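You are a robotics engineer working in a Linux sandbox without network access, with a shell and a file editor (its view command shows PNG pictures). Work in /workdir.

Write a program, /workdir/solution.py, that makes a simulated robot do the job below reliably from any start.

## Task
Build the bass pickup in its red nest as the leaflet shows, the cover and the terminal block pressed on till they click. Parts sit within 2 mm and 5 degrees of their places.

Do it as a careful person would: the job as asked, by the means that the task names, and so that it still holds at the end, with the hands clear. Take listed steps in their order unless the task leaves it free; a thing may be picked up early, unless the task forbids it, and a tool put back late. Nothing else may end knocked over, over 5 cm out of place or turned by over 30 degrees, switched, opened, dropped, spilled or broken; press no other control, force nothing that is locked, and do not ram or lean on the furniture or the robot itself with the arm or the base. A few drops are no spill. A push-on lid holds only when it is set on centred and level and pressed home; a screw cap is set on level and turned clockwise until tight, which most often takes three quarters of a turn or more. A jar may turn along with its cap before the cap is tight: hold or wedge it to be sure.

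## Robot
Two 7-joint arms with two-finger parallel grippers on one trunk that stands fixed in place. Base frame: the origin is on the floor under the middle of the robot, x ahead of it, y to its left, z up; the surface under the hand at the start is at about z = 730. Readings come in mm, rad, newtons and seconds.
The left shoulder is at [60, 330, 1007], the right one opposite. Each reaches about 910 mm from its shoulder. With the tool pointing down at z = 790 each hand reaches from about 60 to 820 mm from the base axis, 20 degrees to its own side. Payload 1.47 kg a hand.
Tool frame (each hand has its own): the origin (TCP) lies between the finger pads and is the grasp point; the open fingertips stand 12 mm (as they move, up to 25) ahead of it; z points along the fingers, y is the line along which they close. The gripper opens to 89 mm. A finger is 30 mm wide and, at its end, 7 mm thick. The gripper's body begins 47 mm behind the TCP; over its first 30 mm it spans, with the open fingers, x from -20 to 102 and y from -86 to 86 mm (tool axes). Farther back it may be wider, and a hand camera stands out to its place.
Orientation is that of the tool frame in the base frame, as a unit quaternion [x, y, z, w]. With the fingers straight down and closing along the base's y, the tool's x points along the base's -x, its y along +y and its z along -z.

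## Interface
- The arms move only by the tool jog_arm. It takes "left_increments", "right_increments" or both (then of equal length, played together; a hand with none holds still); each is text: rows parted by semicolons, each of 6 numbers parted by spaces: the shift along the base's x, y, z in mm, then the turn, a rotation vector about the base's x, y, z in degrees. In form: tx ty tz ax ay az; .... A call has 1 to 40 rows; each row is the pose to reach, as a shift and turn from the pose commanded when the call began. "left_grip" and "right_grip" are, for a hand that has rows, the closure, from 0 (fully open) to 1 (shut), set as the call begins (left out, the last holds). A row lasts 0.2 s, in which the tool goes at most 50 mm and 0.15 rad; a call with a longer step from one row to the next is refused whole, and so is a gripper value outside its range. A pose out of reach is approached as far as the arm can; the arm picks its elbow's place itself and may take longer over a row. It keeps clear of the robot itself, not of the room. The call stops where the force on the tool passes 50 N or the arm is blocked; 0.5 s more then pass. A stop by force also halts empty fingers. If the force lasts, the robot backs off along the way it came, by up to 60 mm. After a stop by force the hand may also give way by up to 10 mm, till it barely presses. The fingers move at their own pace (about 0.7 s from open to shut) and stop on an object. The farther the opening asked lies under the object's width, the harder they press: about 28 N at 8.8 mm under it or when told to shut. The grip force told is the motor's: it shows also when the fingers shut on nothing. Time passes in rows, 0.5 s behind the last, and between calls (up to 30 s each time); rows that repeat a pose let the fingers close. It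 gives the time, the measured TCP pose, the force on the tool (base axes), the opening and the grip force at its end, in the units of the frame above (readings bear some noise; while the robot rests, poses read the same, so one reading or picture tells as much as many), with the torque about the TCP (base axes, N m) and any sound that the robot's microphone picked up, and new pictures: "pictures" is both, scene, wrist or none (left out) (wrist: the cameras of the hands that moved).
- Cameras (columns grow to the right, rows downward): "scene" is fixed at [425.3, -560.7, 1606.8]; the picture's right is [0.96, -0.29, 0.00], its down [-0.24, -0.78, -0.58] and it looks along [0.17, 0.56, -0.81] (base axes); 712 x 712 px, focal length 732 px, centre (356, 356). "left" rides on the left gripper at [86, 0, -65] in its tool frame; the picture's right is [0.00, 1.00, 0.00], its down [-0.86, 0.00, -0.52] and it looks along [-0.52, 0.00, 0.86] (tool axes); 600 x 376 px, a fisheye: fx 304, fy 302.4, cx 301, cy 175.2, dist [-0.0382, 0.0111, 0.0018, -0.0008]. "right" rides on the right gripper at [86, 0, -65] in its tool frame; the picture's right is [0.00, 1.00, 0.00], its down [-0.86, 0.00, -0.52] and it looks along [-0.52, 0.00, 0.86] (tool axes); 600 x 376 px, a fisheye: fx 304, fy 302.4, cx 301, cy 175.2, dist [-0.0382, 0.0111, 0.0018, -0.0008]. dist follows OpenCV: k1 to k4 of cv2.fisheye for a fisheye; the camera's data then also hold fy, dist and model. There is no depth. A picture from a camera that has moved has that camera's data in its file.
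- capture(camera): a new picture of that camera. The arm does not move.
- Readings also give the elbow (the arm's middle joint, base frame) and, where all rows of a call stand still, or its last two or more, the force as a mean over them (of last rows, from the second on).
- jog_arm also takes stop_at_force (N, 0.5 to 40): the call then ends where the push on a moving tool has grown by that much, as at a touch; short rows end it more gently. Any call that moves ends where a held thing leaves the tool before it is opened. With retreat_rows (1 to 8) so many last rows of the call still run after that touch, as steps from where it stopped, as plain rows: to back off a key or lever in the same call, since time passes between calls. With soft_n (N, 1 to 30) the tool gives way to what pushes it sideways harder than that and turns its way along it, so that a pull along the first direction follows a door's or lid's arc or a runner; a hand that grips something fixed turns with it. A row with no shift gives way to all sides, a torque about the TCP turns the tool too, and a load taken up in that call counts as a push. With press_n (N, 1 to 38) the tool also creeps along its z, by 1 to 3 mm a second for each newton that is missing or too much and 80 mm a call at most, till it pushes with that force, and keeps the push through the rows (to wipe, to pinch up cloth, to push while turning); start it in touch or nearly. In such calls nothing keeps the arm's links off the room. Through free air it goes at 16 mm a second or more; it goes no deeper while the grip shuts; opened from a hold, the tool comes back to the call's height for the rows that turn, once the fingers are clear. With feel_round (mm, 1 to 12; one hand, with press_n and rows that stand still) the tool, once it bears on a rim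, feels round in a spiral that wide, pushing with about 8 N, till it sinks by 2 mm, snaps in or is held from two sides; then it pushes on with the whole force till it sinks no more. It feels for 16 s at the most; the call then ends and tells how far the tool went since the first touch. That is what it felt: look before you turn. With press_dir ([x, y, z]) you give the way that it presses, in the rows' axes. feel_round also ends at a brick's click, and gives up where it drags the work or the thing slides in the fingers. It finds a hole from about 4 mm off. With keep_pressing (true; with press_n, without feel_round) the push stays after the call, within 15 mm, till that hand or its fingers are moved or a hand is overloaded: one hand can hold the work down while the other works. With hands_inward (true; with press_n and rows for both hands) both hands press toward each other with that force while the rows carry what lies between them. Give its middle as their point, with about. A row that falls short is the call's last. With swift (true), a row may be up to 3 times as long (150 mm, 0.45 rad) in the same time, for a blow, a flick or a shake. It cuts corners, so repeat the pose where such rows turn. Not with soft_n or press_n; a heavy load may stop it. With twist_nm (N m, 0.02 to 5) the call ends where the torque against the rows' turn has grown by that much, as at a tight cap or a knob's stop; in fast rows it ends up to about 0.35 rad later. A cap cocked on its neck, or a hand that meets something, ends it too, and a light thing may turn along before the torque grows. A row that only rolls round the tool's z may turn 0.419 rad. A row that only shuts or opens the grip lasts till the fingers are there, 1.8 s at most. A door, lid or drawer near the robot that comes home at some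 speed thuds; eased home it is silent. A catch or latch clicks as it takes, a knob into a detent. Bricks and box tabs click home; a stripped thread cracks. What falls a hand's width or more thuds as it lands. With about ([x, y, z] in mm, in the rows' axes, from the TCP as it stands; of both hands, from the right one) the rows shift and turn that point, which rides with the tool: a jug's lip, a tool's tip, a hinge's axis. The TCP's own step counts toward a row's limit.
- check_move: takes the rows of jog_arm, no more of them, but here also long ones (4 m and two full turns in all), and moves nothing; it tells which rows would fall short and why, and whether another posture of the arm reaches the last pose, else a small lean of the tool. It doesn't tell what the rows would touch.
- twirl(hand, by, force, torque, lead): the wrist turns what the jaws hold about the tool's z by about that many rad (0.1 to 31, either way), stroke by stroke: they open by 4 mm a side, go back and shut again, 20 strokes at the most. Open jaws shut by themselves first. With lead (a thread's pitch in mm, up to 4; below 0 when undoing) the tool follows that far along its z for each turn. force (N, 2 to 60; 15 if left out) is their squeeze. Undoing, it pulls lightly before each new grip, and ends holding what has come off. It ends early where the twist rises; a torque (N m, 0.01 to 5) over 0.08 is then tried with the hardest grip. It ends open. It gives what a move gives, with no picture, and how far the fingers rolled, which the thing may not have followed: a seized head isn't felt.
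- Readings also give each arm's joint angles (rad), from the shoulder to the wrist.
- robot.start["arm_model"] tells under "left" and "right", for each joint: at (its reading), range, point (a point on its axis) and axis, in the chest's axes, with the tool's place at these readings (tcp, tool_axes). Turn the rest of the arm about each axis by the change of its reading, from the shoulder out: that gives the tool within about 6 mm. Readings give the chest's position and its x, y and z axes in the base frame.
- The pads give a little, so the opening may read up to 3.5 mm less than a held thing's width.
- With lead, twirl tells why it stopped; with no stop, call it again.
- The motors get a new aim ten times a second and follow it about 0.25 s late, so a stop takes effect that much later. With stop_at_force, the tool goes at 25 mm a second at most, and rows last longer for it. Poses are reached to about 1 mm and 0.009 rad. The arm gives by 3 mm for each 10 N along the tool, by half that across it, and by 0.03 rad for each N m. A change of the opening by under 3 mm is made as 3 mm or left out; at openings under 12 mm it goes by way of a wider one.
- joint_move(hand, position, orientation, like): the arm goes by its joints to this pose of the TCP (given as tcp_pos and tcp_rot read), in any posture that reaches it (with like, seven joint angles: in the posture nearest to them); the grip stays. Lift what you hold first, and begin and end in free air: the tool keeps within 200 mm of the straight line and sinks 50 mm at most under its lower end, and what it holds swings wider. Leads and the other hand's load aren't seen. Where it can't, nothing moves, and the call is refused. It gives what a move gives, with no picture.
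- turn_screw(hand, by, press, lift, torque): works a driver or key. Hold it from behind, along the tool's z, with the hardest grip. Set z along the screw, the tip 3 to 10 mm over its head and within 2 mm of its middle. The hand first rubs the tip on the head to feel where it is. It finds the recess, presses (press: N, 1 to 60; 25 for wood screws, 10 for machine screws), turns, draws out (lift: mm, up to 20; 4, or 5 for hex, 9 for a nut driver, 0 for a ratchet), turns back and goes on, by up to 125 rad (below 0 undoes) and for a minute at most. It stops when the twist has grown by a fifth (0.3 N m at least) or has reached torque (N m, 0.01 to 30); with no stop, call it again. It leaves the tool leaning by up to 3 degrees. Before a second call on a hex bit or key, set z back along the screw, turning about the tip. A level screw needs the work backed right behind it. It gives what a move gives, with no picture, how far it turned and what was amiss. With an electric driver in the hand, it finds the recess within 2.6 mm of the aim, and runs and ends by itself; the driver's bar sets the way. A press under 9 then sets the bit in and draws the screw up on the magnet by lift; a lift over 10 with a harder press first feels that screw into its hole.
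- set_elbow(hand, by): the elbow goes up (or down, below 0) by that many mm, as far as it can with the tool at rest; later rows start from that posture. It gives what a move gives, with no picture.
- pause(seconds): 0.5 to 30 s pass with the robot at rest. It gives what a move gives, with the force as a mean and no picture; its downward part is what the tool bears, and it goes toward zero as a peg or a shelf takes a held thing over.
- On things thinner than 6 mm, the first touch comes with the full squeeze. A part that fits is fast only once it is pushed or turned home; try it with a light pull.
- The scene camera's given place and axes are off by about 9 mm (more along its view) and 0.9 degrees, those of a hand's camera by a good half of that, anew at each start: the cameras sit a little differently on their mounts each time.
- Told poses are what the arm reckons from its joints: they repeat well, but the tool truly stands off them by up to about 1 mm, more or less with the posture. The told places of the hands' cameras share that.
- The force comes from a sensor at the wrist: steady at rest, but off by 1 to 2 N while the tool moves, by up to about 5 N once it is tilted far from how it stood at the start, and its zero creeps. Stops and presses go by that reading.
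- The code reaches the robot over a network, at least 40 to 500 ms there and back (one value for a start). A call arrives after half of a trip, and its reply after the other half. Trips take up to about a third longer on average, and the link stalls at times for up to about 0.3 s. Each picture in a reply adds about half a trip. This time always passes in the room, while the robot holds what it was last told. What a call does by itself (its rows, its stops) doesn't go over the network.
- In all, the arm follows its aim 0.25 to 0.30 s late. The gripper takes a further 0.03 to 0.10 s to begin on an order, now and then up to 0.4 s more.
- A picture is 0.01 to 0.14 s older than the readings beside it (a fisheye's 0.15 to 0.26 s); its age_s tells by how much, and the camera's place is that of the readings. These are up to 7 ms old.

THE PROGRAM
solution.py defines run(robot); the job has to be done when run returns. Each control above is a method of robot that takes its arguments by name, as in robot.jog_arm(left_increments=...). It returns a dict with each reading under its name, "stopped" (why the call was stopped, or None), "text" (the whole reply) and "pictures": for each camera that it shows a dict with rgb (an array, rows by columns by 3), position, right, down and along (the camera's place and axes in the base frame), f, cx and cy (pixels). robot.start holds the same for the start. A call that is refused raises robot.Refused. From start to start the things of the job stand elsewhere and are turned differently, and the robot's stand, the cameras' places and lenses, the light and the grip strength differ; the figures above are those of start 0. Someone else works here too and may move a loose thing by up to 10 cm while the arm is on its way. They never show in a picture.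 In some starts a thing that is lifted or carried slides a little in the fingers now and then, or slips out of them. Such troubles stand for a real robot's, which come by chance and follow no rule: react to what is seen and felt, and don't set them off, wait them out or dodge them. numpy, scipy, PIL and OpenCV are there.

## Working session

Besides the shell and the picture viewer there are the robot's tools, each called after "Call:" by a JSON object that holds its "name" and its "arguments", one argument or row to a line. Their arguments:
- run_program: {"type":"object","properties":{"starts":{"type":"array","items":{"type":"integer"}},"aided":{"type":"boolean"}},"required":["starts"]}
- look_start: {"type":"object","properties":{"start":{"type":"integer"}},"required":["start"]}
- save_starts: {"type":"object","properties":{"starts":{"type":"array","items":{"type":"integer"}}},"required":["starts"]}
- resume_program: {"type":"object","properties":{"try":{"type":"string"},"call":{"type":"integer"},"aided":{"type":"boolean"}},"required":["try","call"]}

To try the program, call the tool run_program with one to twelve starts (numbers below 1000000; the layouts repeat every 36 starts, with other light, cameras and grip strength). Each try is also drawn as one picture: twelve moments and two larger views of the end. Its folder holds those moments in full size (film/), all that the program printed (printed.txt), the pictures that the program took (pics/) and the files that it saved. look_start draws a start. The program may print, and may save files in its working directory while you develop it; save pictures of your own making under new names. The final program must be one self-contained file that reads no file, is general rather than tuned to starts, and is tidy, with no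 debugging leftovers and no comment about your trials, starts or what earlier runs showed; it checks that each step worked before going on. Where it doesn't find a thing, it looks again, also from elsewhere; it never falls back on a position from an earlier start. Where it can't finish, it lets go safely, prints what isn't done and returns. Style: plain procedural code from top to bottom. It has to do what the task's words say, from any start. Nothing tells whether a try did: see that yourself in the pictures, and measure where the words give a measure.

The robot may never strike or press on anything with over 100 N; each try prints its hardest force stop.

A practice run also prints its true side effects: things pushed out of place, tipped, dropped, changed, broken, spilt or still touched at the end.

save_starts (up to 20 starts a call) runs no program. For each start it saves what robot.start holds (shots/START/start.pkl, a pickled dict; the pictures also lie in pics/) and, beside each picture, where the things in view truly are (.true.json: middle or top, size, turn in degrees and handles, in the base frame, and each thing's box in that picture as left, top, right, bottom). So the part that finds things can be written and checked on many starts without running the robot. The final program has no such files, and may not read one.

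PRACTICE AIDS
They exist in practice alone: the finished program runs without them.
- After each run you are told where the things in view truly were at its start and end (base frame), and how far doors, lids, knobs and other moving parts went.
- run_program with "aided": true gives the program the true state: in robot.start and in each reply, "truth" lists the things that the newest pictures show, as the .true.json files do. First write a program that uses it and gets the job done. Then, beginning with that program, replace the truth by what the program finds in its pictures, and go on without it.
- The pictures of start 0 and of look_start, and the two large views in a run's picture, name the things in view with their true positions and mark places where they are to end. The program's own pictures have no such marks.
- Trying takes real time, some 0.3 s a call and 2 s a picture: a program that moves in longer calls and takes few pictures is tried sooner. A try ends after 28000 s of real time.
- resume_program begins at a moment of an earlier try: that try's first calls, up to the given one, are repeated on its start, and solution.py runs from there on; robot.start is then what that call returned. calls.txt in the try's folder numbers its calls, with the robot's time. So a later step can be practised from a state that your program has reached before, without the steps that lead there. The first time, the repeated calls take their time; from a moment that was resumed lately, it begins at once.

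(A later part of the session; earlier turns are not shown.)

View /workdir/v/a.png

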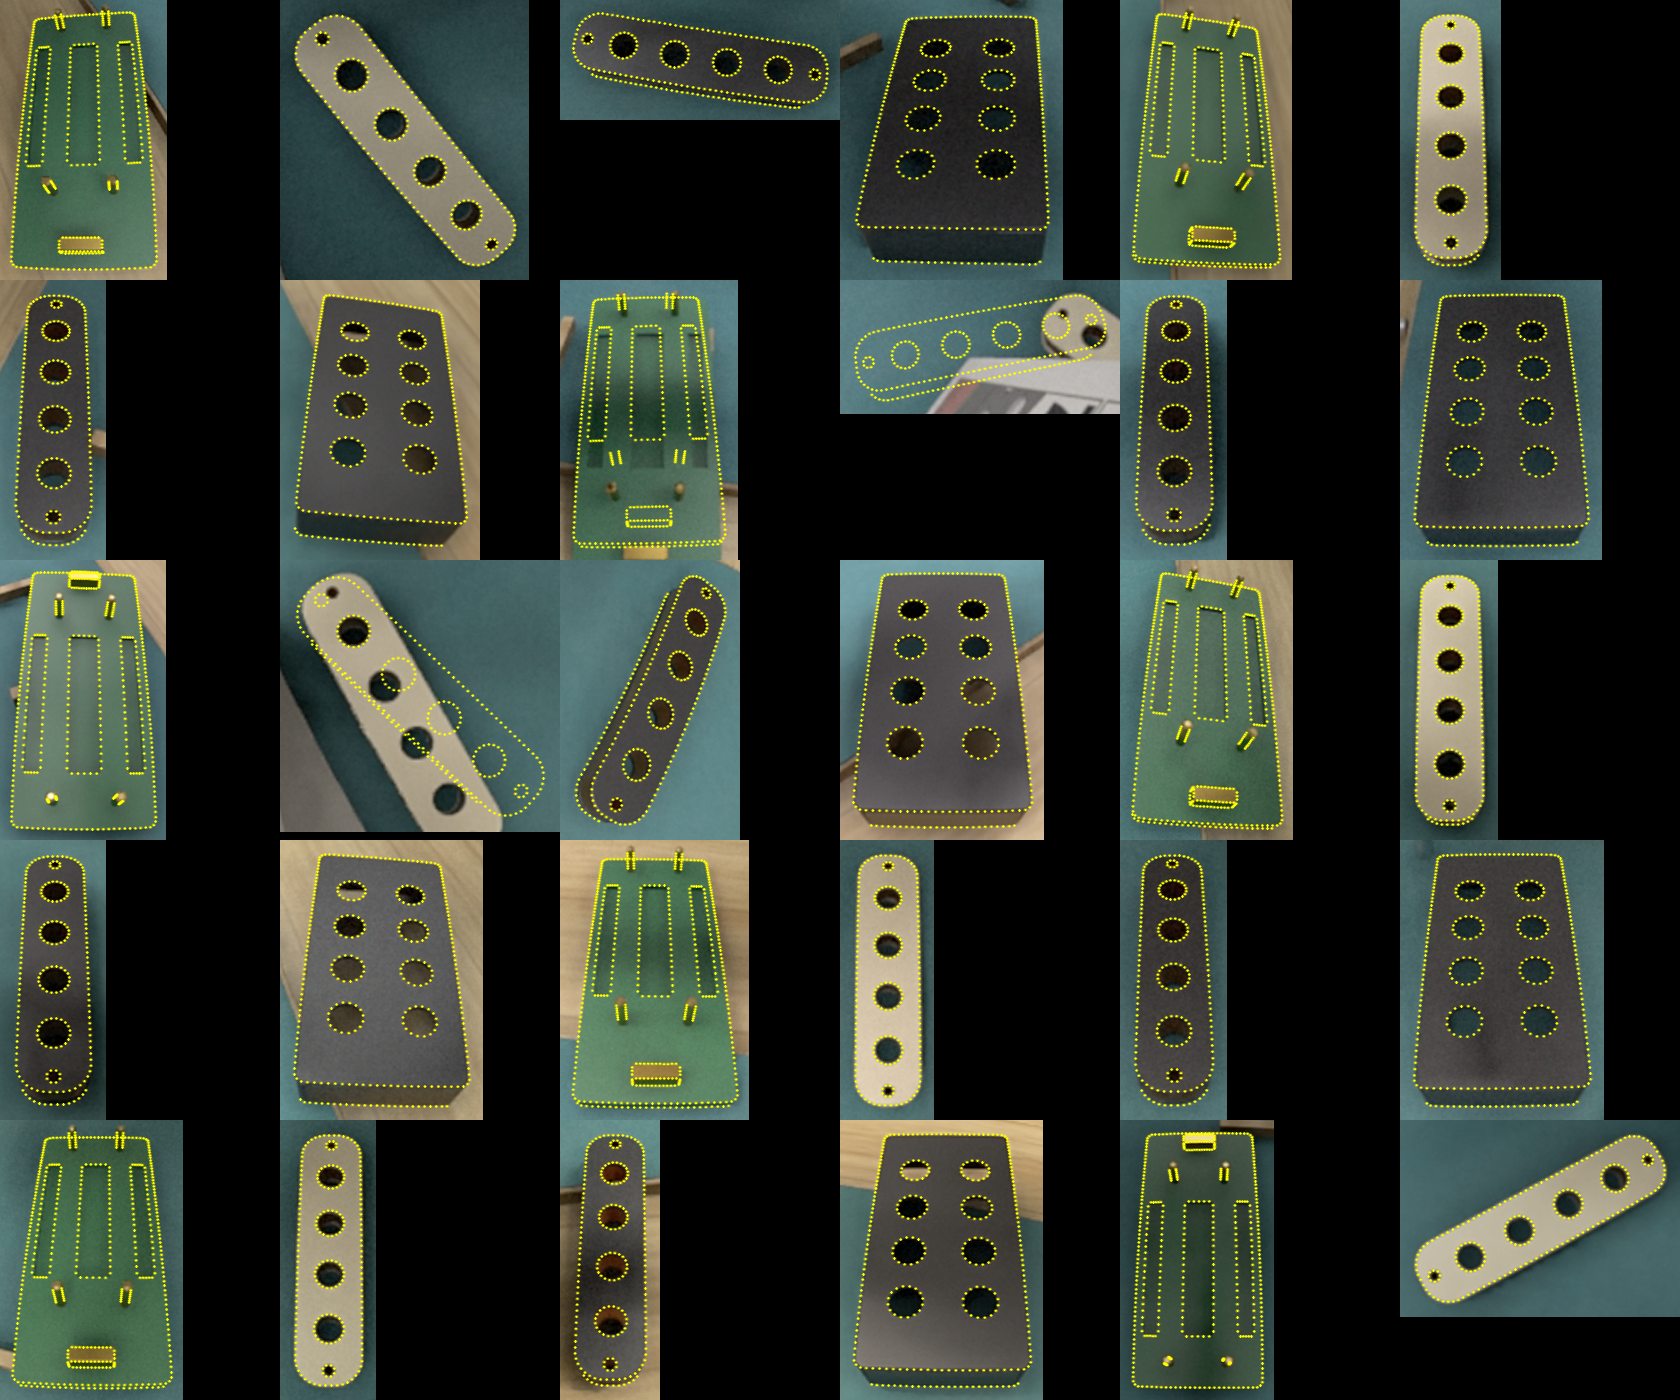

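```bash
cd /workdir && python3 t12.py block 150 44; cp v/a.png v/b.png; python3 t12.py pole,magnet,spacer 130 78
```

```text
rt17 |blo 1.00 0.46/0.46 0.8,-1.1,1.2(90/90) |blo 1.00 0.68/0.68 2.0,-1.7,-0.1(90/90) |blo 0.95 0.65/0.67 1.2,-1.5,0.6(90/90)
art2 |blo 1.00 0.67/0.67 0.7,-1.1,-0.2(90/90) |blo 1.00 0.69/0.69 0.5,-1.6,0.2(90/90) |blo 1.00 0.56/0.56 0.5,-1.3,1.8(90/90)
t104 |blo 0.99 0.50/0.51 1.4,-0.8,-0.3(90/90) |blo 1.00 0.77/0.77 1.1,-1.1,-0.3(90/90) |blo 1.00 0.78/0.78 0.9,-0.9,0.0(90/90)
t107 |blo 1.00 0.60/0.60 1.1,-0.5,0.3(90/90) |blo 1.00 0.83/0.84 1.1,-1.0,0.2(90/90) |blo 1.00 0.78/0.78 1.5,-0.5,0.3(90/90)
rt39 |blo 1.00 0.76/0.76 0.3,-1.2,-0.0(90/90) |blo 1.00 0.76/0.76 0.5,-1.4,0.3(90/90) |blo 1.00 0.76/0.76 1.1,-1.2,0.3(90/90)
rt43 |blo 0.99 0.62/0.62 1.6,-0.9,1.5(90/90) |blo 1.00 0.68/0.68 1.0,-1.0,0.5(90/90) |blo 1.00 0.68/0.68 1.3,-1.2,1.4(90/90)
rt47 |blo 1.00 0.62/0.63 0.9,-1.6,0.3(90/90) |blo 1.00 0.66/0.66 0.1,-1.3,-0.1(90/90) |blo 1.00 0.81/0.81 1.6,-2.0,-0.4(90/90)
rt49 |blo 1.00 0.40/0.40 0.8,0.9,-0.4(0/90) |blo 1.00 0.51/0.51 1.2,-1.5,1.1(90/90) |blo 1.00 0.62/0.62 1.5,-1.6,0.5(90/90)
rt57 |blo 0.99 0.66/0.66 0.2,-0.5,-1.0(0/180) |blo 0.98 0.64/0.64 0.4,-0.5,-0.9(0/180) |blo 1.00 0.77/0.77 0.6,-1.0,-0.2(0/180)
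rt65 |blo 1.00 0.75/0.75 0.3,-0.8,-0.9(90/90) |blo 1.00 0.74/0.74 0.1,-0.9,-0.4(90/90) |blo 1.00 0.80/0.80 0.7,-1.1,-0.6(90/90)
rt70 |blo 1.00 0.62/0.62 0.6,-1.1,-0.6(90/90) |blo 1.00 0.56/0.57 0.3,-1.6,1.0(90/90) |blo 1.00 0.75/0.75 0.5,-1.6,1.0(90/90)
rt80 |blo 1.00 0.75/0.75 0.7,-2.0,0.1(90/90) |blo 1.00 0.79/0.78 0.8,-2.3,-0.4(90/90) |blo 1.00 0.82/0.82 1.2,-2.0,-0.7(90/90)
rt87 |blo 1.00 0.59/0.59 2.0,0.9,0.5(0/90) |blo 1.00 0.65/0.65 1.4,-1.0,1.0(90/90) |blo 1.00 0.60/0.60 1.3,-0.8,0.7(90/90)
rt98 |blo 0.96 0.55/0.54 3.4,-9.7,30.8(90/90) |blo 0.97 0.51/0.49 3.6,-9.6,27.8(90/90) |blo 0.96 0.39/0.39 2.6,-8.6,29.8(0/90)
rt17 |spa 1.00 0.57/0.56 1.6,-1.1,-0.2(0/0) |spa 1.00 0.53/0.52 0.8,-1.2,0.4(0/0) |mag 0.97 0.42/0.41 1.4,-0.8,0.1(0/0) |pol 0.93 0.46/0.46 0.2,-0.4 |pol 0.95 0.38/0.38 0.4,-0.4 |pol 0.94 0.37/0.37 0.8,-0.4 |pol 0.95 0.33/0.32 0.6,-0.5
art2 |spa 0.99 0.59/0.57 0.7,-0.8,0.0(0/0) |spa 0.99 0.56/0.56 0.3,-1.5,0.1(0/0) |mag 0.97 0.54/0.55 0.5,-0.8,0.3(0/0) |pol 0.94 0.43/0.43 0.7,-0.6 |pol 0.94 0.41/0.40 0.7,-0.6 |pol 0.97 0.32/0.32 0.5,-0.6 |pol 0.79 0.36/0.38 1.2,-0.6 |pol 0.85 0.53/0.52 0.6,-1.2,-88.5(90/90)
t104 |spa 0.99 0.56/0.55 0.9,-0.8,0.0(0/0) |spa 1.00 0.58/0.59 0.6,-1.1,0.4(0/0) |mag 0.97 0.51/0.51 1.3,-0.6,0.7(0/0) |pol 0.85 0.26/0.17 4.0,-0.2 |pol 0.89 0.45/0.45 0.7,-0.1 |pol 0.95 0.48/0.48 1.8,-0.1 |pol 0.94 0.48/0.48 0.5,-0.1 |pol 0.84 0.30/0.30 1.9,-0.2 |pol 0.72 0.39/0.40 2.3,-0.7,-88.6(90/90)
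t107 |spa 1.00 0.53/0.53 1.5,0.1,-0.9(0/0) |spa 0.99 0.68/0.67 1.2,-0.3,-0.4(0/0) |mag 0.98 0.66/0.65 1.3,-0.4,0.1(0/0) |pol 0.95 0.35/0.35 0.7,0.4 |pol 0.95 0.54/0.27 0.8,0.5 |pol 0.90 0.30/0.34 0.6,0.5 |pol 0.87 0.36/0.37 0.3,0.5
rt39 |spa 0.99 0.58/0.58 1.2,-0.6,0.2(0/0) |spa 0.99 0.63/0.60 0.8,-1.0,0.1(0/0) |mag 0.97 0.60/0.61 1.1,-0.8,0.2(0/0) |pol 0.97 0.50/0.50 0.5,-0.3 |pol 0.92 0.35/0.35 1.7,-0.4 |pol 0.86 0.44/0.44 0.2,-0.4 |pol 0.66 0.23/0.41 3.9,-0.4
rt43 |spa 1.00 0.55/0.54 0.7,-1.0,-0.8(0/0) |spa 0.99 0.54/0.54 0.4,-1.1,0.6(0/0) |mag 0.97 0.47/0.48 1.3,-0.7,0.2(0/0) |pol 0.96 0.41/0.41 0.5,-0.3 |pol 0.85 0.38/0.39 0.9,-0.3 |pol 0.93 0.13/0.39 2.4,-0.3 |pol 0.90 0.44/0.44 0.6,-0.2 |pol 0.91 0.41/0.41 0.5,-0.9,88.8(90/90)
rt47 |spa 0.99 0.57/0.56 1.6,-0.8,0.3(0/0) |spa 0.99 0.62/0.61 1.4,-1.0,-0.1(0/0) |mag 0.96 0.48/0.49 1.3,-1.2,-0.0(0/0) |pol 0.76 0.38/0.38 0.1,-0.6 |pol 0.90 0.44/0.44 2.1,-0.5 |pol 0.31 0.33/0.23 1.3,-0.5 |pol 0.98 0.40/0.40 0.9,-0.6
rt49 |spa 1.00 0.64/0.63 1.3,-0.7,0.1(0/0) |spa 1.00 0.60/0.58 0.8,-0.8,0.2(0/0) |mag 0.98 0.72/0.72 1.1,-1.5,-0.2(0/0) |pol 0.78 0.28/0.32 2.0,-0.5 |pol 0.72 0.29/0.33 1.8,-0.4 |pol 0.65 0.11/0.42 3.3,-0.5 |pol 0.94 0.31/0.31 1.9,-0.5
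rt57 |spa 1.00 0.63/0.63 0.7,-1.3,-0.0(0/0) |spa 0.99 0.64/0.64 0.5,-1.1,-0.0(0/0) |mag 0.97 0.43/0.44 0.4,-0.9,0.6(0/0) |pol 0.90 0.30/0.30 1.6,-0.4 |pol 0.92 0.48/0.48 0.4,-0.4 |pol 0.95 0.36/0.36 0.7,-0.5 |pol 0.97 0.37/0.37 0.6,-0.5 |pol 0.74 0.28/0.37 1.3,-0.5
rt65 |spa 1.00 0.60/0.59 0.7,-1.0,-0.0(0/0) |spa 0.60 0.33/0.66 118.4,0.3,90.0(0/0) |mag 0.97 0.49/0.50 0.5,-1.0,0.1(0/0) |pol 0.93 0.26/0.26 1.7,-0.4 |pol 0.92 0.40/0.40 1.3,-0.4 |pol 0.90 0.41/0.41 0.1,-0.3 |pol 0.00 0.08/0.58 22.4,-6.9,36.3(90/0)
rt70 |spa 0.99 0.52/0.46 0.8,-1.0,0.1(0/0) |spa 1.00 0.61/0.61 0.8,-1.5,-0.7(0/0) |mag 0.97 0.39/0.40 0.7,-1.2,0.3(0/0) |pol 0.93 0.39/0.39 1.0,-0.5 |pol 0.84 0.51/0.50 0.6,-0.6 |pol 0.97 0.30/0.30 0.4,-0.6 |pol 0.97 0.42/0.42 0.7,-0.5
rt80 |spa 0.74 0.58/0.54 0.6,-1.9,0.4(0/0) |spa 0.71 0.64/0.62 0.6,-1.2,0.1(0/0) |mag 0.97 0.53/0.54 1.1,-1.7,0.1(0/0) |pol 0.90 0.40/0.32 0.5,-1.2 |pol 0.91 0.39/0.39 0.4,-1.2 |pol 0.80 0.34/0.34 0.8,-1.2 |pol 0.90 0.40/0.40 0.2,-1.7,-89.5(90/90)
rt87 |spa 1.00 0.56/0.55 1.3,-0.6,0.3(0/0) |spa 1.00 0.55/0.53 1.1,-0.6,-0.5(0/0) |mag 0.96 0.46/0.46 1.8,-0.3,0.3(0/0) |pol 0.88 0.41/0.41 0.8,0.2 |pol 0.97 0.37/0.37 0.8,0.1 |pol 0.78 0.39/0.40 1.0,0.1 |pol 0.97 0.43/0.43 1.5,0.2
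rt98 |spa 0.60 0.39/0.47 4.3,-0.6,0.3(0/0) |spa 0.61 0.61/0.61 0.7,-1.5,0.9(0/0) |mag 0.98 0.64/0.64 0.9,-1.5,0.5(0/0) |pol 0.85 0.29/0.32 1.2,-0.5 |pol 0.94 0.32/0.31 0.9,-0.5 |pol 0.95 0.35/0.34 1.2,-0.5 |pol 0.96 0.34/0.35 1.2,-0.5
```

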